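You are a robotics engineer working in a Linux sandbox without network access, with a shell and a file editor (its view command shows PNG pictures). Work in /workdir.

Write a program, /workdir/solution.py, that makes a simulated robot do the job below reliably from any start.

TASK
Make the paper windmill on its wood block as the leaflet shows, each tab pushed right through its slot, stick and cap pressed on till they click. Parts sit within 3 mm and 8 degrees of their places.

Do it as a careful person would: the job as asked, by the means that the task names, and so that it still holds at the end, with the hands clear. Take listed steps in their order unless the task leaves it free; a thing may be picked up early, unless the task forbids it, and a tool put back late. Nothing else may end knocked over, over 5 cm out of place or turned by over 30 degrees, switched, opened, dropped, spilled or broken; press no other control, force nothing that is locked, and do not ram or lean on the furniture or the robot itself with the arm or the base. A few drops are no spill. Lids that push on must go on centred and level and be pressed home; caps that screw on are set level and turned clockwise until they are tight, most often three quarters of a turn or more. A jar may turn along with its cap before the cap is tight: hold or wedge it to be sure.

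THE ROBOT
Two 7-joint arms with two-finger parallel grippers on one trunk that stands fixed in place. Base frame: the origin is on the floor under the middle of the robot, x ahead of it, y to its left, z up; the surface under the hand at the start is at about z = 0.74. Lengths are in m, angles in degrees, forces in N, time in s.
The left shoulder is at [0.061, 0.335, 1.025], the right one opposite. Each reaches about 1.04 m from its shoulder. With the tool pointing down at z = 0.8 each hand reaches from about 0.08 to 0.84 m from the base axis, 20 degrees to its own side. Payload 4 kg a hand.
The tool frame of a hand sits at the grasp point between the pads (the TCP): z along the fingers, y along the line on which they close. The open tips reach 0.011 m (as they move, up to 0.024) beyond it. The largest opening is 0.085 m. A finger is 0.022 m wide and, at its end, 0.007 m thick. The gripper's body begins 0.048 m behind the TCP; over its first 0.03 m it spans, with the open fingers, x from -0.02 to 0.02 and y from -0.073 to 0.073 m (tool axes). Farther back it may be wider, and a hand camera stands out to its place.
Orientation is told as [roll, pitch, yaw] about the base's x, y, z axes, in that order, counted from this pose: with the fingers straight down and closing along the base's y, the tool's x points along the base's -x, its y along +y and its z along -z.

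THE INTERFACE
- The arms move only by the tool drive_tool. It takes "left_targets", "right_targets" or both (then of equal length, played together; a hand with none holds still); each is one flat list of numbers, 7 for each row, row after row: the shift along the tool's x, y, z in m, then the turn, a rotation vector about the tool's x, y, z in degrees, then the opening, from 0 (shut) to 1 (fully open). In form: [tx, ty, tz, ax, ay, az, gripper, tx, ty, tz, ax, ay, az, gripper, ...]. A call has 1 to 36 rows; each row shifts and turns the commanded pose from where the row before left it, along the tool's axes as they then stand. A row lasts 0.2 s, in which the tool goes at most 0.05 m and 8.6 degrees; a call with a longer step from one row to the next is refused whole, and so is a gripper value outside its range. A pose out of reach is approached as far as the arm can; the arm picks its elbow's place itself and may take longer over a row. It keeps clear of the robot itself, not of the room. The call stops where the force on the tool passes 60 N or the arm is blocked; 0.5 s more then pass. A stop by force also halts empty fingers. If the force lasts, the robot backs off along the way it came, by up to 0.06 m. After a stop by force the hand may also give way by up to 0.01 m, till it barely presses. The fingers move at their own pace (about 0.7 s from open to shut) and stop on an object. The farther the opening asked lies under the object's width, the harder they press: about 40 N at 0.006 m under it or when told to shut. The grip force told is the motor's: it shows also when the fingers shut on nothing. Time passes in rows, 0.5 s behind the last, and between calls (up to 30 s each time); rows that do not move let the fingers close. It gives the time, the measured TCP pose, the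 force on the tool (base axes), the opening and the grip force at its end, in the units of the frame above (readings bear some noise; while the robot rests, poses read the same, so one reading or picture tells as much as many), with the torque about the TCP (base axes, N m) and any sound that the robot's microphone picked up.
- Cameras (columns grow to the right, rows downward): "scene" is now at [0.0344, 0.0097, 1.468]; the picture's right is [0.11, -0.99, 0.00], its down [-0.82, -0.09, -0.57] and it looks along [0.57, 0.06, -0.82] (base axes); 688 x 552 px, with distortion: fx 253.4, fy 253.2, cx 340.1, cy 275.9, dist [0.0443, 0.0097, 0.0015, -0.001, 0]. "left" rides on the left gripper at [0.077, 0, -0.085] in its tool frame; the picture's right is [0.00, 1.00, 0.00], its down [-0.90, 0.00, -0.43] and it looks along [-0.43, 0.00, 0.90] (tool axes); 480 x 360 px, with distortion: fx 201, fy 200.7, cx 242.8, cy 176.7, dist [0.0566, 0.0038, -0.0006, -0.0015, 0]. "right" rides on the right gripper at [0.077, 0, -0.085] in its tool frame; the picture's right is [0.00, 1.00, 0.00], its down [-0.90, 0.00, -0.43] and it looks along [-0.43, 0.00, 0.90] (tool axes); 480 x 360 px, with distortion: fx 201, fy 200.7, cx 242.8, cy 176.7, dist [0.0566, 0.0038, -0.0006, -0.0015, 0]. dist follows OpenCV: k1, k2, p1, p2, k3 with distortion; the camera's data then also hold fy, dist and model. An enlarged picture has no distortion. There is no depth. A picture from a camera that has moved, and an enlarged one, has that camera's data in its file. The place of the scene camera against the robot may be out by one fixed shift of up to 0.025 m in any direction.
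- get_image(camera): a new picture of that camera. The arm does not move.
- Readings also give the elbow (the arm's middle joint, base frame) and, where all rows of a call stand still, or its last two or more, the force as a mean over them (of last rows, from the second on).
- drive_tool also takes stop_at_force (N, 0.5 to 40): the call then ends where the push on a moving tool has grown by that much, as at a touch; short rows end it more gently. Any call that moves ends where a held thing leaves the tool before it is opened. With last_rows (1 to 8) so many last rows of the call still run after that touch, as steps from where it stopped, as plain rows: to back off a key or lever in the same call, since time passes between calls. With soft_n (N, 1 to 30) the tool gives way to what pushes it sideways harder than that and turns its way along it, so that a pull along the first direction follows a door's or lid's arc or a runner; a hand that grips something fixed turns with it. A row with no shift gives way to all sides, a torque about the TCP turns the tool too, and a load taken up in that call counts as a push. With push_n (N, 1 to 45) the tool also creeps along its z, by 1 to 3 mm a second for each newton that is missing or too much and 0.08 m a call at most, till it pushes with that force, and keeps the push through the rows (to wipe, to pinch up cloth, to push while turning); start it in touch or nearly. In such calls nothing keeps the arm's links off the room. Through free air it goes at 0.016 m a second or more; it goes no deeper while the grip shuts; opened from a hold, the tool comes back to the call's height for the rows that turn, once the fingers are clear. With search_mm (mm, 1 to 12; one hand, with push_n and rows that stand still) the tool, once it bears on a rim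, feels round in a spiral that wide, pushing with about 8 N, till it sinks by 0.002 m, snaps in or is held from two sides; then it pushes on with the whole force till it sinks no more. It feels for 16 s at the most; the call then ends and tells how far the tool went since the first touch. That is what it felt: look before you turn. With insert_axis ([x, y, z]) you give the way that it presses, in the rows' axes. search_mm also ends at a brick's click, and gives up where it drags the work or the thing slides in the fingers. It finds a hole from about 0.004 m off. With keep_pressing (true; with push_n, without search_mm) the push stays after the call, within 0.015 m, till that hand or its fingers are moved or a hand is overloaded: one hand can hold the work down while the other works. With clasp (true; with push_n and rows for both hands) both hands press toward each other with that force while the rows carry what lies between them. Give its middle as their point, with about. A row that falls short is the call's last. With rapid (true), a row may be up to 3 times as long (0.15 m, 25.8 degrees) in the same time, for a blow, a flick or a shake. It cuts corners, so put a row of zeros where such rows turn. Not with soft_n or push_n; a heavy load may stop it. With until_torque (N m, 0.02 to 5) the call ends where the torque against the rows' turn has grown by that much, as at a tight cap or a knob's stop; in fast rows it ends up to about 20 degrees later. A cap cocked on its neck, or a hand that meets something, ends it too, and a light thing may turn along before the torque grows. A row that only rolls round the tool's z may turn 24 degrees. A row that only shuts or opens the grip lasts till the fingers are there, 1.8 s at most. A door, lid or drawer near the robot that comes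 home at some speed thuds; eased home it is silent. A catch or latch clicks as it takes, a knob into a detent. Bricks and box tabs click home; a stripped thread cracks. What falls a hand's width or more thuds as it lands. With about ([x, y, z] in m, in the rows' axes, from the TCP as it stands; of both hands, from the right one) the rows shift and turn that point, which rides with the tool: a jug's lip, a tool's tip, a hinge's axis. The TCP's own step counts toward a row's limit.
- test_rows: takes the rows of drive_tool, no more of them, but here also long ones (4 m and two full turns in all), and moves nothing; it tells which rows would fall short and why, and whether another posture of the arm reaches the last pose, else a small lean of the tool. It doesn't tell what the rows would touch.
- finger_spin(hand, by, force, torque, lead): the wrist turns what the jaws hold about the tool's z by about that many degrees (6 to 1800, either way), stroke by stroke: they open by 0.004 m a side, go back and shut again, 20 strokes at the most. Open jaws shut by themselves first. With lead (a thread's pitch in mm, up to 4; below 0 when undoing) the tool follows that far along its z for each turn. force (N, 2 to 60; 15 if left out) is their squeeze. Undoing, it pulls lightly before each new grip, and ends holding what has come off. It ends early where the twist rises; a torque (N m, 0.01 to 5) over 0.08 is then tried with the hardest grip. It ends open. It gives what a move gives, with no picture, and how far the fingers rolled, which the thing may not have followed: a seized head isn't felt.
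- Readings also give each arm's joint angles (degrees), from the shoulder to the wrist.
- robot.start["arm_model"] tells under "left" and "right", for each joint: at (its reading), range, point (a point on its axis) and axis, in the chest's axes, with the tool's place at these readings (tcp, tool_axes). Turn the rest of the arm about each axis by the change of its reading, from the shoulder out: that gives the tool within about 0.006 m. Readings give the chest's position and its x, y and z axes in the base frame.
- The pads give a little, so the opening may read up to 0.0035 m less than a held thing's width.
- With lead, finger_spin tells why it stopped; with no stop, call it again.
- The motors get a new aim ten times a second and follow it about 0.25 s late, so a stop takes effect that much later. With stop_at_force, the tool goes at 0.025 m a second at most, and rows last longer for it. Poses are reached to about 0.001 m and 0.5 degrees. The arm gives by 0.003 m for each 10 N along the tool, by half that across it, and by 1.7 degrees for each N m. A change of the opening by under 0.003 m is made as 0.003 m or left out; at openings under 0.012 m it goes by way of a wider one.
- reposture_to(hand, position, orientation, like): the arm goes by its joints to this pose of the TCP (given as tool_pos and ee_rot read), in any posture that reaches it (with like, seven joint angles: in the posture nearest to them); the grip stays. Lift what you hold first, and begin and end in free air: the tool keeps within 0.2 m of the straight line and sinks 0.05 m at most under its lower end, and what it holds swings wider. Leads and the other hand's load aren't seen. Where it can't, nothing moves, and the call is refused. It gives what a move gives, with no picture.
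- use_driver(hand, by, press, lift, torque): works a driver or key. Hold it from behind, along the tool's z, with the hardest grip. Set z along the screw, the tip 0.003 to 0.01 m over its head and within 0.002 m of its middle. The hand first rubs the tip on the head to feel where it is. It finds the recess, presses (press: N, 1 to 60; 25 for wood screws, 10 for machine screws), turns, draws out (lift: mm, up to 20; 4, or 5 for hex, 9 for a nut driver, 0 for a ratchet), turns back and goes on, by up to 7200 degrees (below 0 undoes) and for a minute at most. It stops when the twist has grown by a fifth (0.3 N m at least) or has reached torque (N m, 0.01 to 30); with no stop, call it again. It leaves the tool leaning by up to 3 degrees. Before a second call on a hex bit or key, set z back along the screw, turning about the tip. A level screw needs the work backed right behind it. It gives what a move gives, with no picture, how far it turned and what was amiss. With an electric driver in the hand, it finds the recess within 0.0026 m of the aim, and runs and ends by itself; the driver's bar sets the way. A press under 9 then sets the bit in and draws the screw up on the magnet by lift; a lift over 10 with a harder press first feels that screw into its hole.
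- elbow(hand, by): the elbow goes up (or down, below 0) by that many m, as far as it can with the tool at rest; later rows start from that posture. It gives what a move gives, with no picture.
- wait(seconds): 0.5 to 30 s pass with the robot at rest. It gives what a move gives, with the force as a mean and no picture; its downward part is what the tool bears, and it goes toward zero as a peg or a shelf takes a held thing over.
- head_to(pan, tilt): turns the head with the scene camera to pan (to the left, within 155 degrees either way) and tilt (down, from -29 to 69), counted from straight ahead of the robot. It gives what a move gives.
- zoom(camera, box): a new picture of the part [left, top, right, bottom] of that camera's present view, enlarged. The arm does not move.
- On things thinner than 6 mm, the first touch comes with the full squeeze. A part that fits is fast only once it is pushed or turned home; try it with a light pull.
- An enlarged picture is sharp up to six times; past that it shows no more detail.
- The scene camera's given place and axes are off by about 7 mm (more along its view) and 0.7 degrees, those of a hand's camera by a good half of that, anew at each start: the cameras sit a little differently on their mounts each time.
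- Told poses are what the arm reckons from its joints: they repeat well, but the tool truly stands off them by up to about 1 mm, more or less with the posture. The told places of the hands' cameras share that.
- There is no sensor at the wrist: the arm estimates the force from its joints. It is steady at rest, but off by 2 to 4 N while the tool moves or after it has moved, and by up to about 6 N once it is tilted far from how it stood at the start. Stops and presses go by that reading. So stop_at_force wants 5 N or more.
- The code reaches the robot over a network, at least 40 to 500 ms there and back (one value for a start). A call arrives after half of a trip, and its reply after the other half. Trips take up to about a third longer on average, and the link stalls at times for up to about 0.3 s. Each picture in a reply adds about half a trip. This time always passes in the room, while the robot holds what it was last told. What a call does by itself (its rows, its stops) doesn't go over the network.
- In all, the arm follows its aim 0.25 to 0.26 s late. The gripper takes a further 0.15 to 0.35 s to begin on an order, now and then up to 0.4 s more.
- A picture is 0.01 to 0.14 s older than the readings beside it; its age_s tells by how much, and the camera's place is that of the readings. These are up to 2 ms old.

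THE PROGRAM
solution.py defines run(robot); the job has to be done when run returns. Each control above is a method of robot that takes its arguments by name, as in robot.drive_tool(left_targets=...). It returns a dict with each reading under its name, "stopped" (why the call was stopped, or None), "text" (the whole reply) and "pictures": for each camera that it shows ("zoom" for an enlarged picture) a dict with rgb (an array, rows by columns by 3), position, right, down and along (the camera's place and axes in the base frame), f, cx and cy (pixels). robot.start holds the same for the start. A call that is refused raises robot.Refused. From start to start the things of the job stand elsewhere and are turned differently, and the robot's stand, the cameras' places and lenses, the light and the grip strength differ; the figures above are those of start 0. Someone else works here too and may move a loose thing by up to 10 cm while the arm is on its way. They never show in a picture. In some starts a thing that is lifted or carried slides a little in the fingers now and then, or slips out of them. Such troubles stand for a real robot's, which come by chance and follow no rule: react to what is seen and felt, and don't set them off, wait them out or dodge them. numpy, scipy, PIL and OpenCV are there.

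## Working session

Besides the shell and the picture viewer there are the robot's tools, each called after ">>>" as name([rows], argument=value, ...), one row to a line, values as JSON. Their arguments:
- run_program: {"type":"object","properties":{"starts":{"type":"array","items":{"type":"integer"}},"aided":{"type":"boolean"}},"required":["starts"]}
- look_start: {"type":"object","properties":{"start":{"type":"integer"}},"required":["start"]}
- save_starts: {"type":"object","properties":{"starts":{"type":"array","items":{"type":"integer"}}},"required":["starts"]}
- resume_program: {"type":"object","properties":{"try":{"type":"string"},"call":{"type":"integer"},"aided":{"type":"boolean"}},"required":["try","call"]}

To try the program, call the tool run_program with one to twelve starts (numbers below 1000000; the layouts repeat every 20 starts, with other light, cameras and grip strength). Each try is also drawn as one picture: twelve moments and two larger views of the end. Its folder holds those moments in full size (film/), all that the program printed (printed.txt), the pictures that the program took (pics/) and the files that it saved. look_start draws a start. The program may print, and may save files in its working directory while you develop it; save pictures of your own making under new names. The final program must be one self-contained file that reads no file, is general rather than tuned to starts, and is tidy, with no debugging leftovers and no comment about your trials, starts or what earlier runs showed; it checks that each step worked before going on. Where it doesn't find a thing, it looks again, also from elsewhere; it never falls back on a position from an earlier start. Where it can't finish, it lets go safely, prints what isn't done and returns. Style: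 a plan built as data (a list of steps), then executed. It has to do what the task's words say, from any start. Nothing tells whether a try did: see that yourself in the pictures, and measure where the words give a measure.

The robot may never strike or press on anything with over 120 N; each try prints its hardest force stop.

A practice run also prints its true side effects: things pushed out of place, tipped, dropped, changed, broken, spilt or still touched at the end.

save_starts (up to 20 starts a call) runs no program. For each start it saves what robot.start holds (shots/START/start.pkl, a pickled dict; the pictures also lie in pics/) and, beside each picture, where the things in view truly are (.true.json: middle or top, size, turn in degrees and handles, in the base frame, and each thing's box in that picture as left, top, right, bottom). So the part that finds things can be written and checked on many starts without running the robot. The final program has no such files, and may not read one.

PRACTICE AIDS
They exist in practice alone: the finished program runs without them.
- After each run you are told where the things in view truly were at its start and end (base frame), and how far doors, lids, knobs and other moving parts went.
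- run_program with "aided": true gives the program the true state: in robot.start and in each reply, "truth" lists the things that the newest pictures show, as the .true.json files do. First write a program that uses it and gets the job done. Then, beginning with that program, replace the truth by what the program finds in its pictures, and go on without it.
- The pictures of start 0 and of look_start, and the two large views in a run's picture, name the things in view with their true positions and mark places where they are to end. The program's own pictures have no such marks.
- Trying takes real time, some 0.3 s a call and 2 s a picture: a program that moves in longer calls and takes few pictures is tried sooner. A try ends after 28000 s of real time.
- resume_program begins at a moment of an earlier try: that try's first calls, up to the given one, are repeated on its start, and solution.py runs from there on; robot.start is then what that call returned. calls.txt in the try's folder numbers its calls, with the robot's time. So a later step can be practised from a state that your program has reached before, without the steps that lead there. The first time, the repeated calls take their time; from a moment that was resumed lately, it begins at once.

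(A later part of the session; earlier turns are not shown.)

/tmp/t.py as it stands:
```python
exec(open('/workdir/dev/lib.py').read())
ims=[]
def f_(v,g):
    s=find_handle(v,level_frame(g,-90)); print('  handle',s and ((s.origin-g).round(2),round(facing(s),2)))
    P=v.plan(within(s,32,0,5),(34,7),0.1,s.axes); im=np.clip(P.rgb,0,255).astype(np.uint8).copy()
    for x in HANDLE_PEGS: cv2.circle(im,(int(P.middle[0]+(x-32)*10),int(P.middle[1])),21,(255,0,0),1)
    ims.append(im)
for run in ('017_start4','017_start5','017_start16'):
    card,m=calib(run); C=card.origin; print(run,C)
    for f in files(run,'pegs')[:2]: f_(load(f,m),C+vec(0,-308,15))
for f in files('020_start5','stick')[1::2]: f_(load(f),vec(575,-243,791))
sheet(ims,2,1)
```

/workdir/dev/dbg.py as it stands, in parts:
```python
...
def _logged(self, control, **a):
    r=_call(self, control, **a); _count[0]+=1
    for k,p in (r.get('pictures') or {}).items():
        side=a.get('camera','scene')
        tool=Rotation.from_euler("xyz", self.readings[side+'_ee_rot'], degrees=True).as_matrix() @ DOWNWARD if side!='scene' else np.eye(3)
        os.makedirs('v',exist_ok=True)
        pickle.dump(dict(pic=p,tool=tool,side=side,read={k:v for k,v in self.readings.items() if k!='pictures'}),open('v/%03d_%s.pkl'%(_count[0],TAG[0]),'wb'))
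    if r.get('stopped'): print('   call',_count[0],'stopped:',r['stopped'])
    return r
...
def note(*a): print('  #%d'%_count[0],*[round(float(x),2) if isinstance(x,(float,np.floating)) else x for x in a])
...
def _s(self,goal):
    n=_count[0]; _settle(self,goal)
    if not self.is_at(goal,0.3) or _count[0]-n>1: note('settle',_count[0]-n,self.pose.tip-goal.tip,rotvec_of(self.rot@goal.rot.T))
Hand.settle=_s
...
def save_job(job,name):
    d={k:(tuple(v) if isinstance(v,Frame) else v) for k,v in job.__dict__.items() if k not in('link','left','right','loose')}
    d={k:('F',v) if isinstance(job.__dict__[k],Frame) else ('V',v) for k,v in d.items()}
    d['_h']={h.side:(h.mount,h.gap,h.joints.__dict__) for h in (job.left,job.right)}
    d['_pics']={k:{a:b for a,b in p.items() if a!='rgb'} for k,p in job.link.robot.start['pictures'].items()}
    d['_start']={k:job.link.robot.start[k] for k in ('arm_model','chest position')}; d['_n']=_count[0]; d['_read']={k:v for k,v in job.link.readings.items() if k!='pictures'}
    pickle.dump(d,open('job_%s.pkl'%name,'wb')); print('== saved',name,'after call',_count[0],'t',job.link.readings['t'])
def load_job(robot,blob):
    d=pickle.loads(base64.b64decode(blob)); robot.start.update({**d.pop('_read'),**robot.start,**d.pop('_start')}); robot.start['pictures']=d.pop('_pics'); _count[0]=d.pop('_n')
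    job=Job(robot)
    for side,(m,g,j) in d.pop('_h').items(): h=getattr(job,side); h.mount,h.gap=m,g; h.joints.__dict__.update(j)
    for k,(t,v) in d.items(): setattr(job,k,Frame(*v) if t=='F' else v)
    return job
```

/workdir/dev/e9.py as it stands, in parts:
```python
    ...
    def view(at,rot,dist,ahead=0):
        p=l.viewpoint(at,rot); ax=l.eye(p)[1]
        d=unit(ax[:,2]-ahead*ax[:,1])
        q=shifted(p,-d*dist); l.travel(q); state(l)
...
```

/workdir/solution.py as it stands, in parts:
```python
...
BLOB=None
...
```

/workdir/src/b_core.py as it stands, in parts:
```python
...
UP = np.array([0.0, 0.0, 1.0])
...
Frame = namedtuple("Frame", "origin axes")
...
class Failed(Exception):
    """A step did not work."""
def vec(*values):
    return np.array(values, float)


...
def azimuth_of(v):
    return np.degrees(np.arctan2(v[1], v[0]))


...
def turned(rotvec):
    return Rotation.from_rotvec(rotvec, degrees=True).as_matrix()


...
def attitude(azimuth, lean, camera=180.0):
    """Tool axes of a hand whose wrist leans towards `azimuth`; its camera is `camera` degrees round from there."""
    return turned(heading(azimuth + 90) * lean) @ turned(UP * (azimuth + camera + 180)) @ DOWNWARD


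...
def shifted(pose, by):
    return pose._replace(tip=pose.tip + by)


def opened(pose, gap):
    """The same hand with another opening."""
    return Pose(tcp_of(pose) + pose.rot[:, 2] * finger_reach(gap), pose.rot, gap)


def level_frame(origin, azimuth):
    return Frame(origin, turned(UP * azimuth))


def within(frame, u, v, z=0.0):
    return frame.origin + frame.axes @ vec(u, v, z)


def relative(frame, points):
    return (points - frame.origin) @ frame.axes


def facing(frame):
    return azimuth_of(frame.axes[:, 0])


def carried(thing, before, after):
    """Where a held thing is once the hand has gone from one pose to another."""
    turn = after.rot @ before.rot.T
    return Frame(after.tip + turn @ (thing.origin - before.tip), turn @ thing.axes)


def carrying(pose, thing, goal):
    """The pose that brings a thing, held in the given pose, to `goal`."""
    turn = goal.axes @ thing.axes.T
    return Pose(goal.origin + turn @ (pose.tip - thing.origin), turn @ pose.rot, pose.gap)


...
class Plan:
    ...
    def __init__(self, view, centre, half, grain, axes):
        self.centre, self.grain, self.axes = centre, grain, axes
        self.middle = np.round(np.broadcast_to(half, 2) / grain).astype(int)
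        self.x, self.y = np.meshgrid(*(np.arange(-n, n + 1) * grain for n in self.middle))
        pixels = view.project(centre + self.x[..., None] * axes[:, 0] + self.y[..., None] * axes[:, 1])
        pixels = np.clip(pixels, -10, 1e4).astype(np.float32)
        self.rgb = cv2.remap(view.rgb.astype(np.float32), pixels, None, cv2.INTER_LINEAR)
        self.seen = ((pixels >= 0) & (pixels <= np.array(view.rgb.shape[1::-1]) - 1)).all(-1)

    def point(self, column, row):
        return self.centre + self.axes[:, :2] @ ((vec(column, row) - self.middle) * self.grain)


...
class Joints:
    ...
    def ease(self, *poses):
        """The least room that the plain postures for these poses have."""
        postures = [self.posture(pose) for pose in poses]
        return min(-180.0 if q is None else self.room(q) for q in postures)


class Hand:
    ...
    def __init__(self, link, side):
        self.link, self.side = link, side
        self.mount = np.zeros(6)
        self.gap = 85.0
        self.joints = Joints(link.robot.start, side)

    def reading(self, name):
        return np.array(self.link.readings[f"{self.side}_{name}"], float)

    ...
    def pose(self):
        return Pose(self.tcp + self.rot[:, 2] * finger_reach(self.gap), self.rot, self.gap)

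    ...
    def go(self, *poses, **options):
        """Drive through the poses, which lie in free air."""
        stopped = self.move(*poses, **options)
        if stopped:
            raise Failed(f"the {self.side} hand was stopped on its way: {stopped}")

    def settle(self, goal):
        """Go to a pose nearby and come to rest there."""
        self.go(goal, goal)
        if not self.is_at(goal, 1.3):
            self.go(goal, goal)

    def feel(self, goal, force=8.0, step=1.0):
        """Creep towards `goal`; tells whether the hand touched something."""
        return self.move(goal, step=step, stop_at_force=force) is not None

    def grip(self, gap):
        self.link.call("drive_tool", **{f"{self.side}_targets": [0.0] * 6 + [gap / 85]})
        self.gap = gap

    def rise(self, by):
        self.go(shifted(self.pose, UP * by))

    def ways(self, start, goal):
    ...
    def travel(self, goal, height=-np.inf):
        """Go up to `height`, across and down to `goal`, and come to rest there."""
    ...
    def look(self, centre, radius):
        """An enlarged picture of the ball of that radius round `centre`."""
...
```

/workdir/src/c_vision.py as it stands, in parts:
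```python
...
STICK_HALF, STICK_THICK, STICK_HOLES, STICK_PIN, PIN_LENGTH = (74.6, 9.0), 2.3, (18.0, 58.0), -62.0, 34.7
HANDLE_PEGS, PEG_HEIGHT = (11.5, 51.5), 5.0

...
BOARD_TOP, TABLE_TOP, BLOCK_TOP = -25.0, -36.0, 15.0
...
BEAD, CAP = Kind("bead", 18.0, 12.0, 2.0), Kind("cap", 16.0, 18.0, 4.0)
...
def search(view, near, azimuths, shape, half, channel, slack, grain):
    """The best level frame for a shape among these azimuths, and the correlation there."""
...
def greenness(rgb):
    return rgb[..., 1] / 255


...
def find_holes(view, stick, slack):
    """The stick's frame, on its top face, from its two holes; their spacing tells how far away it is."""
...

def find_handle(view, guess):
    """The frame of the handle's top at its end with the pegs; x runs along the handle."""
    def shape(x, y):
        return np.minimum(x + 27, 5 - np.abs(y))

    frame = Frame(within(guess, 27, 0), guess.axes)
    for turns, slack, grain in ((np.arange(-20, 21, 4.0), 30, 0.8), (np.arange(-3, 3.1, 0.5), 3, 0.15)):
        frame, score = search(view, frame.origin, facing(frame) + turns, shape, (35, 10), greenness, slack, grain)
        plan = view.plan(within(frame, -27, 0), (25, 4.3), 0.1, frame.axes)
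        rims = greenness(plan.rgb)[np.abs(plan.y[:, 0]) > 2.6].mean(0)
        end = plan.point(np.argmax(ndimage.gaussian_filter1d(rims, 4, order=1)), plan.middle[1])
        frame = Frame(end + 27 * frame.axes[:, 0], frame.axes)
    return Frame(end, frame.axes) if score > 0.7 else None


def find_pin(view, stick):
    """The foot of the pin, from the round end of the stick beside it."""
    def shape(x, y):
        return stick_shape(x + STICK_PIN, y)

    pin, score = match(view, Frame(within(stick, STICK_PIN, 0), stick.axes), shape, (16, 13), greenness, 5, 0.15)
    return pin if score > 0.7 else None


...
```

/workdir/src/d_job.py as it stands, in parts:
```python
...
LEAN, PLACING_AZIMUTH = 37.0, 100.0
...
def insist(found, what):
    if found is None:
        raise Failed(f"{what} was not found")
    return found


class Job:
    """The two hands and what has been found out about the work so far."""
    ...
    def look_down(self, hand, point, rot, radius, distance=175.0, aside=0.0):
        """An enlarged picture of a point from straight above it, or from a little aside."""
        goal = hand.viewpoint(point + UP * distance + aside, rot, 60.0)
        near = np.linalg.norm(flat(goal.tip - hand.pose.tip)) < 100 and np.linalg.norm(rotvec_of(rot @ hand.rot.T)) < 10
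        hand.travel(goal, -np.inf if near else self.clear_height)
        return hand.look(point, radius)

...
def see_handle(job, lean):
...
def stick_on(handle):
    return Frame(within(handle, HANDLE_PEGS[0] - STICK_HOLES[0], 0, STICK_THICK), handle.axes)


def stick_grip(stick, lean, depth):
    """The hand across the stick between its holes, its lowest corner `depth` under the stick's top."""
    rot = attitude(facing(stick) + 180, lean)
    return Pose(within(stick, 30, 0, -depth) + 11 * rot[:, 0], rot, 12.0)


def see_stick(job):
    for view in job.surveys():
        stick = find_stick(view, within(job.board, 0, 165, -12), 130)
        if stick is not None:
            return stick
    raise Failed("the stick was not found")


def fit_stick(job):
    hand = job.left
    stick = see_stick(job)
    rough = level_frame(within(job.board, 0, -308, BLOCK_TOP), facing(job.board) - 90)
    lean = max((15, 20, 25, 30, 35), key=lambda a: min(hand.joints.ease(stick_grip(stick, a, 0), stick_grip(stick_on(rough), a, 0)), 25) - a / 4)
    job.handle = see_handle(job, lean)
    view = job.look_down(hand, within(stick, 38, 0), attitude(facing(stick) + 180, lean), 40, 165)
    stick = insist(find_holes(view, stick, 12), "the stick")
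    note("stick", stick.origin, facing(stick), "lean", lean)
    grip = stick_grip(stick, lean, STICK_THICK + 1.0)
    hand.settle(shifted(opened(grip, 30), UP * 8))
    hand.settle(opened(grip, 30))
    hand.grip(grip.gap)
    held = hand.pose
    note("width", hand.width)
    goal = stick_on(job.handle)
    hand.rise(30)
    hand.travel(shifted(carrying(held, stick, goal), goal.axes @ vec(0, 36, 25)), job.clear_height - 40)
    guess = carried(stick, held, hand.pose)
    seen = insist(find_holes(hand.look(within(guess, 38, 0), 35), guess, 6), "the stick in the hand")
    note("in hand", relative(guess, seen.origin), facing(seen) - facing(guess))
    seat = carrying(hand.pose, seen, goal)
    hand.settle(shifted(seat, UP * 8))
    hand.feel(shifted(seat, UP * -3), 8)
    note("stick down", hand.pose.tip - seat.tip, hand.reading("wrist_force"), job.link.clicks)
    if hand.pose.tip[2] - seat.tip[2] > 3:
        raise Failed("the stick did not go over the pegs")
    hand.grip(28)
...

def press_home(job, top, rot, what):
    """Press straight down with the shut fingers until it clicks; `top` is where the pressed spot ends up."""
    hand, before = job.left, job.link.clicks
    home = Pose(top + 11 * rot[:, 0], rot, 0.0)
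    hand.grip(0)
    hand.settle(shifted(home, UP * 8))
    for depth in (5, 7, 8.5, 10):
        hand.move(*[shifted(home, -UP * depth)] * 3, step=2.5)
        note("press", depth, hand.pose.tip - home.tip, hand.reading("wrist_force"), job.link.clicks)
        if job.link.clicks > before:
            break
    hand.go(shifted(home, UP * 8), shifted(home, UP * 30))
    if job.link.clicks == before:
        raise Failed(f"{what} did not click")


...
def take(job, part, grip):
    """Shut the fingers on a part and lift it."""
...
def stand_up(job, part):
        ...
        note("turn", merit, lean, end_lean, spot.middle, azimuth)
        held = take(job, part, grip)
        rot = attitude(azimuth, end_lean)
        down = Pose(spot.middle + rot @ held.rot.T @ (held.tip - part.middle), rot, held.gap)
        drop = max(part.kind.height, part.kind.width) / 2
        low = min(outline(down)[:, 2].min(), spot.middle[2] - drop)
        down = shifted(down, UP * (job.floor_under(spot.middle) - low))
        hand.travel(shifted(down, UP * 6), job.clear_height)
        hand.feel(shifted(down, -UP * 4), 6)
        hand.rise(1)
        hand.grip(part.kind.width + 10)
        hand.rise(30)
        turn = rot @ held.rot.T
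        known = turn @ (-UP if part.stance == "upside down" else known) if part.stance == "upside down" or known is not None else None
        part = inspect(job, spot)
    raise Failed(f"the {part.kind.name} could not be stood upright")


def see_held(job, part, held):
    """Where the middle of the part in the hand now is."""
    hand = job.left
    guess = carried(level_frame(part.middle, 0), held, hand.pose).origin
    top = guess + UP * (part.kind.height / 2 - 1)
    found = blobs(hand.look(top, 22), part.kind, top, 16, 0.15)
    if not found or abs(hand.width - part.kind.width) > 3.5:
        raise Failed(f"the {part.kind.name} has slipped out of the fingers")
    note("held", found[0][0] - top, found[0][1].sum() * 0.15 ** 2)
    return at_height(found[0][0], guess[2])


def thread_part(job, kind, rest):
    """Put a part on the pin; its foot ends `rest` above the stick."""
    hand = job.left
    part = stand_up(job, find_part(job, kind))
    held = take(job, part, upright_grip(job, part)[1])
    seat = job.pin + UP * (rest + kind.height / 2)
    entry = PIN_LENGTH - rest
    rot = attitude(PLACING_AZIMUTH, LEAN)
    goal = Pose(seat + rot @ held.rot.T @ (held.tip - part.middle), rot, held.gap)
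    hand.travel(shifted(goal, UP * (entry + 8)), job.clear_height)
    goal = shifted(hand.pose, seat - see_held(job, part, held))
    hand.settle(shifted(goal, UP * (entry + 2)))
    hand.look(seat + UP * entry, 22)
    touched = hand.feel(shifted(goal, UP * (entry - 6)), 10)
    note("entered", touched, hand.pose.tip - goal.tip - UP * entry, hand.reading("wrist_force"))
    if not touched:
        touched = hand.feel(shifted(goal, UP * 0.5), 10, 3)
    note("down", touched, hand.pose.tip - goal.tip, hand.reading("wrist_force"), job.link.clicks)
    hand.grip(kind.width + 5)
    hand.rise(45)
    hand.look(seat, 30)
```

View /tmp/m.png

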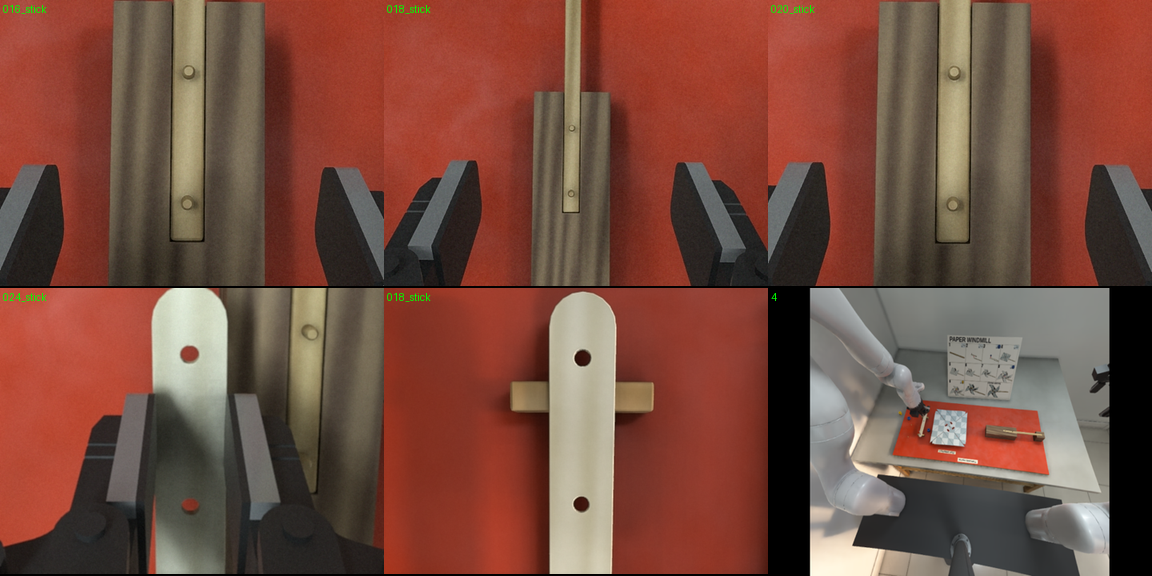

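```bash
cd /workdir; python3 - <<'E'
s=open('src/c_vision.py').read()
a=s.index('def find_handle'); b=s.index('def find_pin')
s=s[:a]+'''def edge(view, frame, u, v, towards, reach, lanes):
    """Near (u, v), where the picture brightens most on a way that runs at the angle `towards` in the frame."""
    plan = view.plan(within(frame, u, v), (reach, lanes[1]), 0.1, frame.axes @ turned(UP * towards))
    profile = greenness(plan.rgb)[np.abs(plan.y[:, 0]) >= lanes[0]].mean(0)
    return plan.point(np.argmax(ndimage.gaussian_filter1d(profile, 4, order=1, mode="nearest")), plan.middle[1])


def find_handle(view, guess):
    """The frame of the handle's top at its end with the pegs; x runs along the handle."""
    def shape(x, y):
        return np.minimum(x + 12, 5 - np.abs(y))

    frame, score = search(view, within(guess, 12, 0), facing(guess) + np.arange(-15, 16, 3.0), shape, (24, 10), greenness, 30, 0.8)
    frame = Frame(edge(view, frame, -12, 0, 0, 20, (2.6, 4.2)), frame.axes)
    near, far = ((edge(view, frame, u, -5, 90, 2.5, (0, 4)) + edge(view, frame, u, 5, -90, 2.5, (0, 4))) / 2 for u in (5, 60))
    frame = level_frame(near, azimuth_of(far - near))
    return Frame(edge(view, frame, -5, 0, 0, 3, (2.6, 4.2)), frame.axes) if score > 0.7 else None


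'''+s[b:]
open('src/c_vision.py','w').write(s)
E
python3 /tmp/t.py
```

```text
017_start4 [426.15 116.11 776.94]
  handle (array([ 2.39, 11.97,  0.  ]), np.float64(-91.8))
  handle (array([-1.07, 13.13,  0.  ]), np.float64(-88.89))
017_start5 [575.1   65.17 776.06]
  handle (array([-0.1 , -0.07,  0.  ]), np.float64(-89.96))
  handle (array([-1.25, 14.79,  0.  ]), np.float64(-88.88))
017_start16 [526.96 -35.92 775.3 ]
  handle (array([-1.08,  6.31,  0.  ]), np.float64(-89.48))
  handle (array([ 0.82, 10.14,  0.  ]), np.float64(-90.7))
  handle (array([ 0.11, -2.59,  0.  ]), np.float64(-90.5))
  handle (array([ 0.25, -2.57,  0.  ]), np.float64(-90.44))
```

View /tmp/m.png

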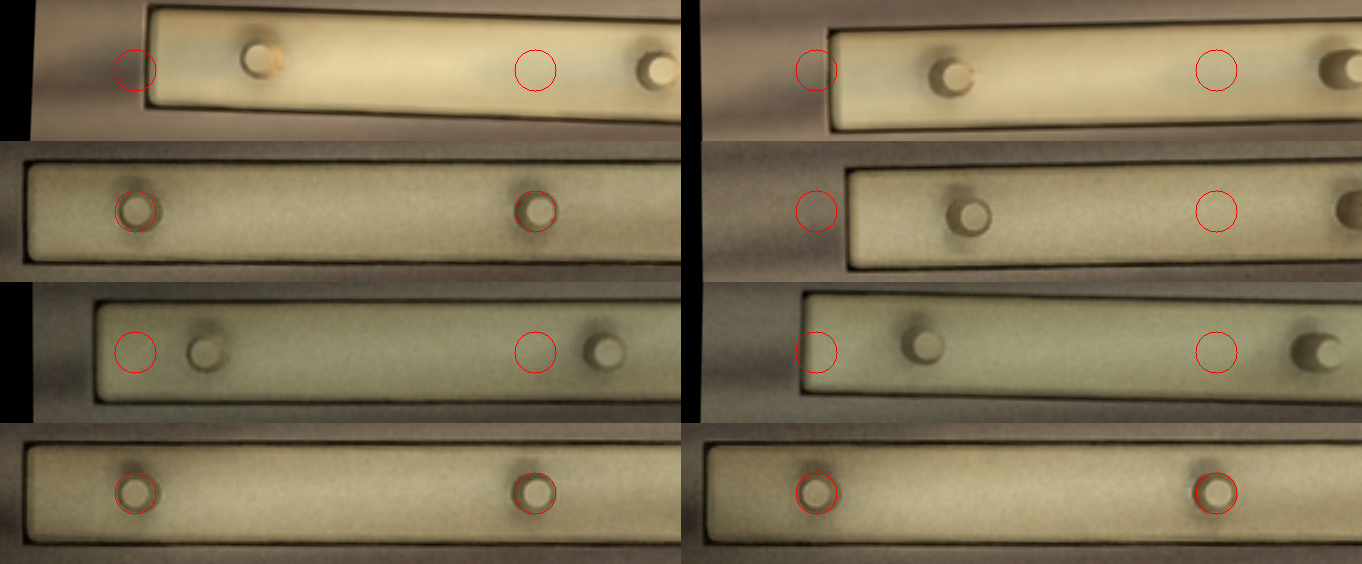

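```bash
cd /workdir; sed -i 's/pixels, None, cv2.INTER_LINEAR)/pixels, None, cv2.INTER_LINEAR, borderMode=cv2.BORDER_REPLICATE)/' src/b_core.py; sed -i 's/(11.5, 51.5), 5.0/(11.7, 51.7), 5.0/' src/c_vision.py; python3 /tmp/t.py
python3 - <<'E'
s=open('/workdir/src/b_core.py').read()
s=s.replace('''    def feel(self, goal, force=8.0, step=1.0):''','''    def feel(self, goal, force=12.0, step=1.0):''')
s=s.replace('''    def grip(self, gap):''','''    def bear_down(self, goal, step=1.0):
        """Go slowly to `goal`, which the arm's give makes a gentle push; returns how far the hand stays above it."""
        self.go(goal, goal, step=step)
        return self.pose.tip[2] - goal.tip[2]

    def grip(self, gap):''')
s=s.replace('''    def rise(self, by):
        self.go(shifted(self.pose, UP * by))
''','''    def take(self, gap, width, what):
        """Shut the fingers on a thing of that width, and remember where it came from."""
        self.grip(gap)
        self.taken_at = self.pose
        if not self.holds(width):
            raise Failed(f"the fingers missed {what}")

    def holds(self, width):
        return abs(self.width - width) < 3.5

    def release(self, gap):
        self.grip(gap)
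        self.taken_at = None

    def rise(self, by, step=12.0):
        self.go(shifted(self.pose, UP * by), step=step)
''')
s=s.replace('''        self.gap = 85.0
''','''        self.gap, self.taken_at = 85.0, None
''')
open('/workdir/src/b_core.py','w').write(s)

s=open('/workdir/src/d_job.py').read()
a=s.index('def fit_stick'); b=s.index('def press_home')
s=s[:a]+'''def set_stick(job):
    """Take the stick and set its holes over the handle's pegs."""
    hand = job.left
    stick = see_stick(job)
    rough = stick_on(level_frame(within(job.board, 0, -308, BLOCK_TOP), facing(job.board) - 90))
    lean = max((15, 20, 25, 30, 35), key=lambda a: min(hand.joints.ease(stick_grip(stick, a, 0), stick_grip(rough, a, 0)), 25) - a / 4)
    job.handle = job.handle or see_handle(job, lean)
    view = job.look_down(hand, within(stick, 38, 0), attitude(facing(stick) + 180, lean), 40, 165)
    stick = insist(find_holes(view, stick, 12), "the stick")
    note("stick", stick.origin, facing(stick), "lean", lean)
    grip = stick_grip(stick, lean, STICK_THICK + 3)
    hand.settle(shifted(opened(grip, 30), UP * 10))
    hand.bear_down(opened(grip, 30), 3)
    hand.take(grip.gap, 2 * STICK_HALF[1], "the stick")
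    held, goal = hand.pose, stick_on(job.handle)
    hand.rise(20, 5)
    for miss in ((0, 0), (0.5, 0), (-0.5, 0)):
        hand.travel(shifted(carrying(held, stick, goal), goal.axes @ vec(0, 36, 22)), goal.origin[2] + 22)
        guess = carried(stick, held, hand.pose)
        stick, held = insist(find_holes(hand.look(within(guess, 38, 0), 35), guess, 8), "the stick in the hand"), hand.pose
        note("in hand", relative(guess, stick.origin), facing(stick) - facing(guess))
        seat = shifted(carrying(held, stick, goal), goal.axes @ vec(*miss, 0))
        hand.settle(shifted(seat, UP * 8))
        left = hand.bear_down(seat)
        note("stick down", hand.pose.tip - seat.tip, hand.reading("wrist_force"), job.link.clicks)
        if left < 3.5:
            hand.rise(0.5)
            hand.release(28)
            hand.rise(12)
            return
        hand.rise(15, 5)
    raise Failed("the stick did not go over the pegs")


def press_stick(job):
    stick = stick_on(job.handle)
    press_home(job, within(stick, 38, 0), job.left.rot, "the stick")


def locate_pin(job):
    stick = stick_on(job.handle)
    for azimuth in (PLACING_AZIMUTH, PLACING_AZIMUTH + 30):
        job.pin = find_pin(job.look_down(job.left, within(stick, STICK_PIN, 0), attitude(azimuth, LEAN), 30), stick)
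        if job.pin is not None:
            note("pin", job.pin, relative(stick, job.pin))
            return
    raise Failed("the pin was not found")


'''+s[b:]
s=s.replace('''    hand.grip(grip.gap)
    held = hand.pose
    note("take", held.tip - grip.tip, hand.width)
    if abs(hand.width - part.kind.width) > 3.5:
        raise Failed(f"the fingers missed the {part.kind.name}")
    hand.rise(40)
    return held
''','''    hand.settle(ready)
    hand.take(grip.gap, part.kind.width, f"the {part.kind.name}")
    note("take", hand.pose.tip - grip.tip, hand.width)
    hand.rise(30)
    return hand.taken_at
''')
s=s.replace('''        hand.feel(shifted(down, -UP * 4), 6)
        hand.rise(1)
        hand.grip(part.kind.width + 10)''','''        hand.feel(shifted(down, -UP * 3), 8)
        hand.rise(1)
        hand.release(part.kind.width + 10)''')
s=s.replace("if not found or abs(hand.width - part.kind.width) > 3.5:","if not found or not hand.holds(part.kind.width):")
a=s.index('    touched = hand.feel(shifted(goal, UP * (entry - 6)), 10)')
s=s[:a]+'''    left = hand.bear_down(shifted(goal, UP * (entry - 5)))
    note("entered", left, hand.pose.tip - goal.tip - UP * entry, hand.reading("wrist_force"))
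    if left > 3:
        raise Failed(f"the {kind.name} did not go on the pin")
    touched = hand.feel(shifted(hand.pose, UP * (goal.tip[2] + 0.5 - hand.pose.tip[2])), 12, 3)
    note("down", touched, hand.pose.tip - goal.tip, hand.reading("wrist_force"), job.link.clicks)
    hand.release(kind.width + 5)
    hand.rise(45)
    hand.look(seat, 30)
'''
open('/workdir/src/d_job.py','w').write(s)
E
cat > src/z_plan.py <<'E'


# ---------------------------------------------------------------- the plan

Step = namedtuple("Step", "what action arguments")
TRIES = 4

PLAN = [
    Step("find the card and the board", find_work, ()),
    Step("set the stick on the handle's pegs", set_stick, ()),
    Step("press the stick on", press_stick, ()),
    Step("find the pin", locate_pin, ()),
    Step("put the first bead on the pin", thread_part, (BEAD, 0.0)),
    Step("put the second bead on the pin", thread_part, (BEAD, 12.0)),
    Step("put the cap on the pin", thread_part, (CAP, 25.0)),
]


def let_go(job):
    """Put back what a hand still holds, and lift both hands off the work."""
    for hand in (job.left, job.right):
        try:
            if hand.taken_at is not None and hand.width > hand.gap + 2:
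                hand.travel(shifted(hand.taken_at, UP * 8), job.clear_height)
                hand.bear_down(shifted(hand.taken_at, UP * 1), 2)
            if hand.taken_at is not None:
                hand.release(hand.gap + 16)
            if job.board is not None and hand.pose.tip[2] < job.clear_height - 5:
                hand.rise(job.clear_height - hand.pose.tip[2], 20)
        except Failed as trouble:
            print(f"While letting go: {trouble}.")


def perform(job, step):
    for _ in range(TRIES):
        try:
            step.action(job, *step.arguments)
            return True
        except Failed as trouble:
            print(f"Trying to {step.what}: {trouble}.")
            let_go(job)
    return False


def run(robot):
    job = Job(robot)
    for index, step in enumerate(PLAN):
        if not perform(job, step):
            print("Not done: " + "; ".join(left.what for left in PLAN[index:]) + ".")
            return
    print("The windmill is finished.")
E
cat > dev/t1.py <<'E'
import traceback
_perform=perform
def run(robot):
    job=load_job(robot,BLOB) if BLOB else Job(robot)
    for i in range(FIRST,min(LAST,len(PLAN)-1)+1):
        TAG[0]='s%d'%i
        try: ok=perform(job,PLAN[i])
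        except Exception: print(traceback.format_exc()[-700:]); return
        if not ok: print('NOT DONE',PLAN[i].what); return
        save_job(job,'s%d'%i)
E
cat > dev/mk.sh <<'E'
#!/bin/bash
# mk.sh TAIL [job.pkl|-] [FIRST] [LAST] -> solution.py with debug hooks
cd /workdir
cat src/*.py dev/dbg.py > solution.py
if [ -f "$2" ]; then echo "BLOB='$(base64 -w0 $2)'" >> solution.py; else echo "BLOB=None" >> solution.py; fi
echo "FIRST,LAST=${3:-0},${4:-99}" >> solution.py
cat $1 >> solution.py
python3 -m pyflakes solution.py 2>/dev/null | grep -v 'imported but' ; python3 -c "compile(open('/workdir/solution.py').read(),'s','exec')"
E
sed -i "s/    if not self.is_at(goal,0.3) or _count\[0\]-n>1: note/    if not self.is_at(goal,1.3): note/; s/print('   call',_count\[0\],'stopped:',r\['stopped'\])/print('   call',_count[0],r['stopped'][:90])/" dev/dbg.py
dev/mk.sh dev/t1.py
```

```text
017_start4 [426.15 116.11 776.94]
  handle (array([ 0.49, -0.46,  0.  ]), np.float64(-90.03))
  handle (array([ 0.13, -0.87,  0.  ]), np.float64(-89.98))
017_start5 [575.1   65.17 776.06]
  handle (array([-0.1 , -0.07,  0.  ]), np.float64(-89.96))
  handle (array([-0.17, -0.71,  0.  ]), np.float64(-89.92))
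017_start16 [526.96 -35.92 775.3 ]
  handle (array([-0.99, -0.69,  0.  ]), np.float64(-89.48))
  handle (array([-0.25, -0.85,  0.  ]), np.float64(-89.56))
  handle (array([ 0.11, -2.59,  0.  ]), np.float64(-90.5))
  handle (array([ 0.25, -2.57,  0.  ]), np.float64(-90.44))
```

>>> run_program(starts=[1,4,5])

```text
start 1: the program ran to its end; ended at 172 s after 105 calls; force stops 0; side effects: none; picture: runs/021_start1/film.png
truly, at the start (base frame, m): hub bead middle [0.514, 0.374, 0.746], turned -136.0 degrees; hub bead middle [0.455, 0.278, 0.757], turned -153.0 degrees; windmill card middle [0.475, 0.065, 0.776], turned -45.0 degrees; pinned stick middle [0.477, 0.23, 0.781], turned 0.0 degrees; pin cap middle [0.605, 0.303, 0.76], turned -122.0 degrees; windmill card fourth tip middle [0.421, -0.021, 0.776], turned to -0.0 degrees (shut 149.0, open 0.0); windmill card fourth vane middle [0.461, -0.007, 0.776], turned to -0.0 degrees (shut 80.0, open 0.0); windmill card third vane middle [0.403, 0.079, 0.776], turned to -0.0 degrees (shut 80.0, open 0.0); windmill card third tip middle [0.389, 0.119, 0.776], turned to -0.0 degrees (shut 149.0, open 0.0); paper windmill board middle [0.475, -0.055, 0.765], turned -90.0 degrees; windmill card first vane middle [0.547, 0.051, 0.776], turned to -0.0 degrees (shut 80.0, open 0.0); windmill card second vane middle [0.489, 0.137, 0.776], turned to -0.0 degrees (shut 80.0, open 0.0); windmill card first tip middle [0.561, 0.011, 0.776], turned to -0.0 degrees (shut 149.0, open 0.0); windmill card second tip middle [0.529, 0.151, 0.776], turned to -0.0 degrees (shut 149.0, open 0.0); bamboo handle middle [0.475, -0.348, 0.791], turned -90.0 degrees
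truly, at the end (base frame, m): hub bead middle [0.475, -0.174, 0.811], turned 54.0 degrees; hub bead middle [0.476, -0.175, 0.799], turned 48.0 degrees; windmill card middle [0.475, 0.065, 0.776], turned -45.0 degrees; pinned stick middle [0.475, -0.237, 0.81], turned -90.0 degrees; pin cap middle [0.476, -0.175, 0.83], turned 113.0 degrees; paper windmill board middle [0.475, -0.055, 0.765], turned -90.0 degrees; windmill card fourth tip middle [0.421, -0.021, 0.776], turned to -0.0 degrees (shut 149.0, open 0.0); windmill card fourth vane middle [0.461, -0.007, 0.776], turned to -0.0 degrees (shut 80.0, open 0.0); bamboo handle middle [0.475, -0.348, 0.791], turned -90.0 degrees; windmill card first tip middle [0.561, 0.011, 0.776], turned to -0.0 degrees (shut 149.0, open 0.0); windmill card first vane middle [0.547, 0.051, 0.776], turned to -0.0 degrees (shut 80.0, open 0.0); windmill card third vane middle [0.403, 0.079, 0.776], turned to -0.0 degrees (shut 80.0, open 0.0); windmill card third tip middle [0.389, 0.119, 0.776], turned to -0.0 degrees (shut 149.0, open 0.0); windmill card second vane middle [0.489, 0.137, 0.776], turned to -0.0 degrees (shut 80.0, open 0.0); windmill card second tip middle [0.529, 0.151, 0.776], turned to -0.0 degrees (shut 149.0, open 0.0); paper windmill leaflet middle [0.853, -0.154, 0.873], turned -79.0 degrees
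truly, parts that move: windmill card fourth tip turns from 149 (shut) to 0 (open) degrees: -0 at the start, -0 to -0 on the way, -0 at the end; windmill card fourth vane turns from 80 (shut) to 0 (open) degrees: -0 at the start, -0 to -0 on the way, -0 at the end; windmill card third vane turns from 80 (shut) to 0 (open) degrees: -0 at the start, -0 to -0 on the way, -0 at the end; windmill card third tip turns from 149 (shut) to 0 (open) degrees: -0 at the start, -0 to -0 on the way, -0 at the end; windmill card first vane turns from 80 (shut) to 0 (open) degrees: -0 at the start, -0 to -0 on the way, -0 at the end; windmill card second vane turns from 80 (shut) to 0 (open) degrees: -0 at the start, -0 to -0 on the way, -0 at the end; windmill card first tip turns from 149 (shut) to 0 (open) degrees: -0 at the start, -0 to -0 on the way, -0 at the end; windmill card second tip turns from 149 (shut) to 0 (open) degrees: -0 at the start, -0 to -0 on the way, -0 at the end
stick [477.23 231.34 765.9 ] -0.24 lean 15
  #24 in hand [-1.27 -0.68  1.43] 0.35
  #26 stick down [-0.13 -0.18  2.9 ] [0.6 1.8 3.8] 0
== saved s1 after call 29 t 47.7
  #32 press 5 [ 1.14 -0.8   0.2 ] [-0.4  2.6  7.8] 0
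  #33 press 7 [ 1.16 -0.83 -0.16] [ 0.9  3.1 14. ] 0
  #34 press 8.5 [ 0.81 -0.63 -1.26] [ 0.   6.6 22. ] 1
== saved s2 after call 35 t 56.9
  #37 pin [ 474.89 -172.81  793.66] [-62.89  -0.96   0.  ]
== saved s3 after call 37 t 59.4
  #43 inspect Part(kind=Kind(name='bead', width=18.0, height=12.0, bare=2.0), middle=array([455.12, 279.14, 759.31]), stance='upright', azimuth=0.0) z err 1.95
  #47 take [-0.15  0.1  -0.43] 17.9
  #51 held [-1.05  3.77  0.  ] 259.72
  #54 entered 0.06 [ 0.46 -0.8  -4.94] [2.4 3.1 2.4]
  #55 down False [ 0.46 -0.6   0.36] [1.5 2.3 1.7] 1
== saved s4 after call 58 t 95.1
   call 59 stopped in row 14 (left hand): the arm was blocked (upper arm on something outside); the c
Trying to put the second bead on the pin: the left hand was stopped on its way: stopped in row 14 (left hand): the arm was blocked (upper arm on something outside); the commanded pose is now the measured one.
   call 60 stopped in row 5 (left hand): the arm was blocked (upper arm on something outside); the co
Trying to put the second bead on the pin: the left hand was stopped on its way: stopped in row 5 (left hand): the arm was blocked (upper arm on something outside); the commanded pose is now the measured one.
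  #67 inspect Part(kind=Kind(name='bead', width=18.0, height=12.0, bare=2.0), middle=array([514.43, 375.16, 750.41]), stance='upright', azimuth=0.0) z err 4.05
  #71 take [-0.11 -0.28  0.02] 17.9
  #75 held [-0.04  1.71  0.  ] 284.08
  #78 entered -0.19 [ 1.08 -0.1  -5.19] [1.6 2.  0.7]
  #79 down False [ 0.28 -0.6   0.01] [3.4 2.9 2.1] 1
== saved s5 after call 82 t 135.6
   call 83 stopped in row 13 (left hand): the arm was blocked (upper arm on something outside); the c
Trying to put the cap on the pin: the left hand was stopped on its way: stopped in row 13 (left hand): the arm was blocked (upper arm on something outside); the commanded pose is now the measured one.
  #91 inspect Part(kind=Kind(name='cap', width=16.0, height=18.0, bare=4.0), middle=array([604.89, 304.26, 760.36]), stance='upright', azimuth=0.0) z err 0.01
  #95 take [-0.79  0.11  0.16] 16.0
  #98 held [0.06 2.04 0.  ] 177.12
  #101 entered -0.82 [ 0.28 -0.23 -5.82] [2.9 2.5 0.5]
  #102 down False [ 0.26 -0.57  1.7 ] [2.3 1.8 2.6] 1
== saved s6 after call 105 t 171.9

start 4: the program ran to its end; ended at 281 s after 165 calls; force stops 0; side effects: none; picture: runs/021_start4/film.png
truly, at the start (base frame, m): hub bead middle [0.46, 0.38, 0.757], turned -51.0 degrees; hub bead middle [0.402, 0.241, 0.757], turned 129.0 degrees; windmill card middle [0.425, 0.115, 0.776], turned -45.0 degrees; pinned stick middle [0.427, 0.28, 0.781], turned 0.0 degrees; pin cap middle [0.491, 0.447, 0.749], turned -54.0 degrees; windmill card fourth tip middle [0.371, 0.029, 0.776], turned to -0.0 degrees (shut 149.0, open 0.0); windmill card fourth vane middle [0.411, 0.043, 0.776], turned to -0.0 degrees (shut 80.0, open 0.0); paper windmill board middle [0.425, -0.005, 0.765], turned -90.0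 degrees; windmill card third vane middle [0.353, 0.129, 0.776], turned to -0.0 degrees (shut 80.0, open 0.0); windmill card first tip middle [0.511, 0.061, 0.776], turned to -0.0 degrees (shut 149.0, open 0.0); windmill card first vane middle [0.497, 0.101, 0.776], turned to -0.0 degrees (shut 80.0, open 0.0); windmill card third tip middle [0.339, 0.169, 0.776], turned to -0.0 degrees (shut 149.0, open 0.0); windmill card second vane middle [0.439, 0.187, 0.776], turned to -0.0 degrees (shut 80.0, open 0.0); windmill card second tip middle [0.479, 0.201, 0.776], turned to -0.0 degrees (shut 149.0, open 0.0); bamboo handle middle [0.425, -0.298, 0.791], turned -90.0 degrees; paper windmill leaflet middle [0.748, -0.047, 0.873], turned -88.0 degrees
truly, at the end (base frame, m): hub bead middle [0.425, -0.125, 0.799], turned 79.0 degrees; hub bead middle [0.425, -0.125, 0.811], turned -57.0 degrees; windmill card middle [0.425, 0.115, 0.776], turned -45.0 degrees; pinned stick middle [0.425, -0.187, 0.81], turned -90.0 degrees; pin cap middle [0.425, -0.125, 0.83], turned 65.0 degrees; paper windmill board middle [0.425, -0.005, 0.765], turned -90.0 degrees; windmill card fourth tip middle [0.371, 0.029, 0.776], turned to -0.0 degrees (shut 149.0, open 0.0); windmill card fourth vane middle [0.411, 0.043, 0.776], turned to -0.0 degrees (shut 80.0, open 0.0); bamboo handle middle [0.425, -0.298, 0.791], turned -90.0 degrees; windmill card first tip middle [0.511, 0.061, 0.776], turned to -0.0 degrees (shut 149.0, open 0.0); windmill card first vane middle [0.497, 0.101, 0.776], turned to -0.0 degrees (shut 80.0, open 0.0); windmill card third vane middle [0.353, 0.129, 0.776], turned to -0.0 degrees (shut 80.0, open 0.0); windmill card third tip middle [0.339, 0.169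, 0.776], turned to -0.0 degrees (shut 149.0, open 0.0); windmill card second vane middle [0.439, 0.187, 0.776], turned to -0.0 degrees (shut 80.0, open 0.0); paper windmill leaflet middle [0.748, -0.047, 0.873], turned -88.0 degrees; windmill card second tip middle [0.479, 0.201, 0.776], turned to -0.0 degrees (shut 149.0, open 0.0)
truly, parts that move: windmill card fourth tip turns from 149 (shut) to 0 (open) degrees: -0 at the start, -0 to -0 on the way, -0 at the end; windmill card fourth vane turns from 80 (shut) to 0 (open) degrees: -0 at the start, -0 to -0 on the way, -0 at the end; windmill card third vane turns from 80 (shut) to 0 (open) degrees: -0 at the start, -0 to -0 on the way, -0 at the end; windmill card first tip turns from 149 (shut) to 0 (open) degrees: -0 at the start, -0 to -0 on the way, -0 at the end; windmill card first vane turns from 80 (shut) to 0 (open) degrees: -0 at the start, -0 to -0 on the way, -0 at the end; windmill card third tip turns from 149 (shut) to 0 (open) degrees: -0 at the start, -0 to -0 on the way, -0 at the end; windmill card second vane turns from 80 (shut) to 0 (open) degrees: -0 at the start, -0 to -0 on the way, -0 at the end; windmill card second tip turns from 149 (shut) to 0 (open) degrees: -0 at the start, -0 to -0 on the way, -0 at the end
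 stick on the handle's pegs: the stick did not go over the pegs.
  #46 stick [428.37 281.95 766.29] -0.77 lean 15
  #52 in hand [-1.88  0.74  0.21] 0.31
  #54 stick down [ 0.69 -0.12  2.97] [-0.7  1.5  3.5] 0
== saved s1 after call 57 t 92.0
  #60 press 5 [ 0.79 -1.02  1.19] [-1.1  0.6  5.9] 0
  #61 press 7 [ 0.84 -1.31  0.52] [-2.1  3.6 15.9] 0
  #62 press 8.5 [ 0.64 -1.13 -0.71] [-4.7  5.4 26.2] 1
== saved s2 after call 63 t 100.7
  #65 pin [ 426.48 -123.82  793.87] [-62.86  -0.42   0.  ]
== saved s3 after call 65 t 102.9
  #72 inspect Part(kind=Kind(name='bead', width=18.0, height=12.0, bare=2.0), middle=array([461.53, 381.  , 758.91]), stance='upright', azimuth=0.0) z err 1.34
  #76 take [ 0.22  0.02 -0.29] 17.5
  #80 held [-0.46  2.24  0.  ] 258.05
  #83 entered 0.61 [ 0.24 -0.36 -4.39] [ 0.2 -1.  -2.7]
  #84 down False [ 0.5  -0.37  0.21] [-0.4  0.  -2.3] 1
== saved s4 after call 87 t 142.1
  #94 inspect Part(kind=Kind(name='bead', width=18.0, height=12.0, bare=2.0), middle=array([403.49, 241.86, 759.28]), stance='upright', azimuth=0.0) z err 1.71
  #98 take [ 0.58  0.07 -0.17] 16.8
  #102 held [ 0.04 -0.84  0.  ] 294.73
  #105 entered 0.06 [ 0.06  0.27 -4.94] [-0.1 -0.5 -1.9]
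  #106 down False [ 0.12 -0.03 -0.24] [ 0.  -0.6 -2.3] 1
== saved s5 after call 109 t 179.6
   call 110 stopped in row 13 (left hand): the arm was blocked (upper arm on something outside); the c
Trying to put the cap on the pin: the left hand was stopped on its way: stopped in row 13 (left hand): the arm was blocked (upper arm on something outside); the commanded pose is now the measured one.
  #119 inspect Part(kind=Kind(name='cap', width=16.0, height=18.0, bare=4.0), middle=array([492.27, 448.1 , 755.83]), stance='upside down', azimuth=0.0) z err 6.26
  #119 turn 4.99 -35.0 55.0 [517.59 330.35 759.57] 300
  #124 take [ 0.04 -0.58 -0.32] 15.5
  #135 inspect Part(kind=Kind(name='cap', width=16.0, height=18.0, bare=4.0), middle=array([519.73, 331.25, 758.33]), stance='lying', azimuth=120.25644111633301) z err -1.24
  #135 turn 4.34 -35.0 55.0 [517.59 330.35 759.57] 300
  #139 take [ 0.16 -0.23 -0.36] 15.5
  #149 inspect Part(kind=Kind(name='cap', width=16.0, height=18.0, bare=4.0), middle=array([518.67, 329.67, 763.09]), stance='upright', azimuth=0.0) z err 2.51
  #153 take [0.1  0.11 0.2 ] 15.8
  #157 held [0.82 0.57 0.  ] 183.17
  #161 entered -0.62 [-0.56 -0.41 -5.62] [ 0.4 -0.9 -1.7]
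  #162 down False [-0.18 -0.75  1.4 ] [ 0.7 -0.5  0. ] 1
== saved s6 after call 165 t 280.7

start 5: the program ran to its end; ended at 192 s after 118 calls; force stops 0; side effects: none; picture: runs/021_start5/film.png
truly, at the start (base frame, m): hub bead middle [0.543, 0.384, 0.748], turned -178.0 degrees; hub bead middle [0.64, 0.303, 0.757], turned 37.0 degrees; windmill card middle [0.575, 0.065, 0.776], turned -45.0 degrees; pinned stick middle [0.577, 0.23, 0.781], turned 0.0 degrees; pin cap middle [0.71, 0.324, 0.76], turned 125.0 degrees; windmill card fourth tip middle [0.521, -0.021, 0.776], turned to -0.0 degrees (shut 149.0, open 0.0); windmill card third vane middle [0.503, 0.079, 0.776], turned to -0.0 degrees (shut 80.0, open 0.0); windmill card third tip middle [0.489, 0.119, 0.776], turned to -0.0 degrees (shut 149.0, open 0.0); windmill card fourth vane middle [0.561, -0.007, 0.776], turned to -0.0 degrees (shut 80.0, open 0.0); windmill card second vane middle [0.589, 0.137, 0.776], turned to -0.0 degrees (shut 80.0, open 0.0); paper windmill board middle [0.575, -0.055, 0.765], turned -90.0 degrees; windmill card second tip middle [0.629, 0.152, 0.776], turned to -0.0 degrees (shut 149.0, open 0.0); windmill card first vane middle [0.647, 0.051, 0.776], turned to -0.0 degrees (shut 80.0, open 0.0)
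truly, at the end (base frame, m): hub bead middle [0.576, -0.174, 0.811], turned -92.0 degrees; hub bead middle [0.576, -0.174, 0.799], turned -24.0 degrees; windmill card middle [0.575, 0.065, 0.776], turned -45.0 degrees; pinned stick middle [0.576, -0.236, 0.81], turned -90.0 degrees; pin cap middle [0.576, -0.174, 0.83], turned 43.0 degrees; paper windmill board middle [0.575, -0.055, 0.765], turned -90.0 degrees; windmill card fourth tip middle [0.521, -0.021, 0.776], turned to -0.0 degrees (shut 149.0, open 0.0); windmill card fourth vane middle [0.561, -0.007, 0.776], turned to -0.0 degrees (shut 80.0, open 0.0); bamboo handle middle [0.575, -0.348, 0.791], turned -90.0 degrees; windmill card first tip middle [0.661, 0.011, 0.776], turned to -0.0 degrees (shut 149.0, open 0.0); windmill card first vane middle [0.647, 0.051, 0.776], turned to -0.0 degrees (shut 80.0, open 0.0); windmill card third vane middle [0.503, 0.079, 0.776], turned to -0.0 degrees (shut 80.0, open 0.0); windmill card third tip middle [0.489, 0.119, 0.776], turned to -0.0 degrees (shut 149.0, open 0.0); paper windmill leaflet middle [0.898, -0.128, 0.873], turned -95.0 degrees; windmill card second vane middle [0.589, 0.137, 0.776], turned to -0.0 degrees (shut 80.0, open 0.0); windmill card second tip middle [0.629, 0.152, 0.776], turned to -0.0 degrees (shut 149.0, open 0.0)
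truly, parts that move: windmill card fourth tip turns from 149 (shut) to 0 (open) degrees: -0 at the start, -0 to -0 on the way, -0 at the end; windmill card third vane turns from 80 (shut) to 0 (open) degrees: -0 at the start, -0 to -0 on the way, -0 at the end; windmill card third tip turns from 149 (shut) to 0 (open) degrees: -0 at the start, -0 to -0 on the way, -0 at the end; windmill card fourth vane turns from 80 (shut) to 0 (open) degrees: -0 at the start, -0 to -0 on the way, -0 at the end; windmill card second vane turns from 80 (shut) to 0 (open) degrees: -0 at the start, -0 to -0 on the way, -0 at the end; windmill card second tip turns from 149 (shut) to 0 (open) degrees: -0 at the start, -0 to -0 on the way, -0 at the end; windmill card first vane turns from 80 (shut) to 0 (open) degrees: -0 at the start, -0 to -0 on the way, -0 at the end; windmill card first tip turns from 149 (shut) to 0 (open) degrees: -0 at the start, -0 to -0 on the way, -0 at the end
== saved s0 after call 12 t 20.2
  #18 stick [577.26 230.61 765.8 ] -0.04 lean 30
  #24 in hand [-0.09 -0.87  1.25] 0.25
  #26 stick down [0.68 0.02 3.78] [-2.7  3.   6.3] 0
  #29 in hand [-0.44  0.12 -0.32] -0.03
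  #31 stick down [ 0.08 -0.04  3.43] [-2.5  2.9  5.3] 0
== saved s1 after call 34 t 54.5
  #37 press 5 [ 0.99 -0.55  1.1 ] [-3.2  1.9  7.9] 0
  #38 press 7 [ 1.23 -0.56  0.67] [-3.5  2.8 14.6] 0
  #39 press 8.5 [ 1.41 -0.41 -0.12] [-5.8  6.4 23.6] 1
== saved s2 after call 40 t 63.5
  #42 pin [ 574.69 -174.27  793.28] [-62.69  -0.27   0.  ]
== saved s3 after call 42 t 66.2
  #48 inspect Part(kind=Kind(name='bead', width=18.0, height=12.0, bare=2.0), middle=array([639.97, 304.09, 758.8 ]), stance='upright', azimuth=0.0) z err 1.82
  #52 take [ 0.13 -0.25  0.35] 17.6
  #55 held [-0.46 -0.39  0.  ] 255.55
  #58 entered -0.12 [-0.14  0.11 -5.12] [-0.5  0.3  1.8]
  #59 down False [-0.84  0.01  1.18] [-1.9 -0.4  2.5] 1
== saved s4 after call 62 t 97.6
  #69 inspect Part(kind=Kind(name='bead', width=18.0, height=12.0, bare=2.0), middle=array([543.25, 383.97, 748.87]), stance='lying', azimuth=90.0) z err -0.12
  #69 turn 4.97 -35.0 55.0 [484.99 -94.79 758.98] 210
  #74 take [ 0.48 -0.23 -0.12] 16.4
  #84 inspect Part(kind=Kind(name='bead', width=18.0, height=12.0, bare=2.0), middle=array([484.12, -94.25, 760.99]), stance='upright', azimuth=0.0) z err 4.01
  #88 take [0.26 0.87 0.34] 17.6
  #91 held [-0.24 -0.39  0.  ] 259.18
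  #94 entered -0.06 [ 0.29 -0.23 -5.06] [-1.6  2.   1.9]
  #95 down False [ 0.51 -0.83  0.54] [-0.1  2.2  2.7] 1
== saved s5 after call 98 t 161.2
  #104 inspect Part(kind=Kind(name='cap', width=16.0, height=18.0, bare=4.0), middle=array([710.09, 324.36, 760.41]), stance='upright', azimuth=0.0) z err 0.43
  #108 take [-0.3   1.03  0.39] 16.0
  #111 held [ 0.12 -0.11  0.  ] 171.9
  #114 entered 0.54 [ 0.19 -0.43 -4.46] [-0.8 -0.1  2.3]
  #115 down False [ 0.5  -0.46  1.77] [-0.8  0.   5. ] 1
== saved s6 after call 118 t 191.6
```

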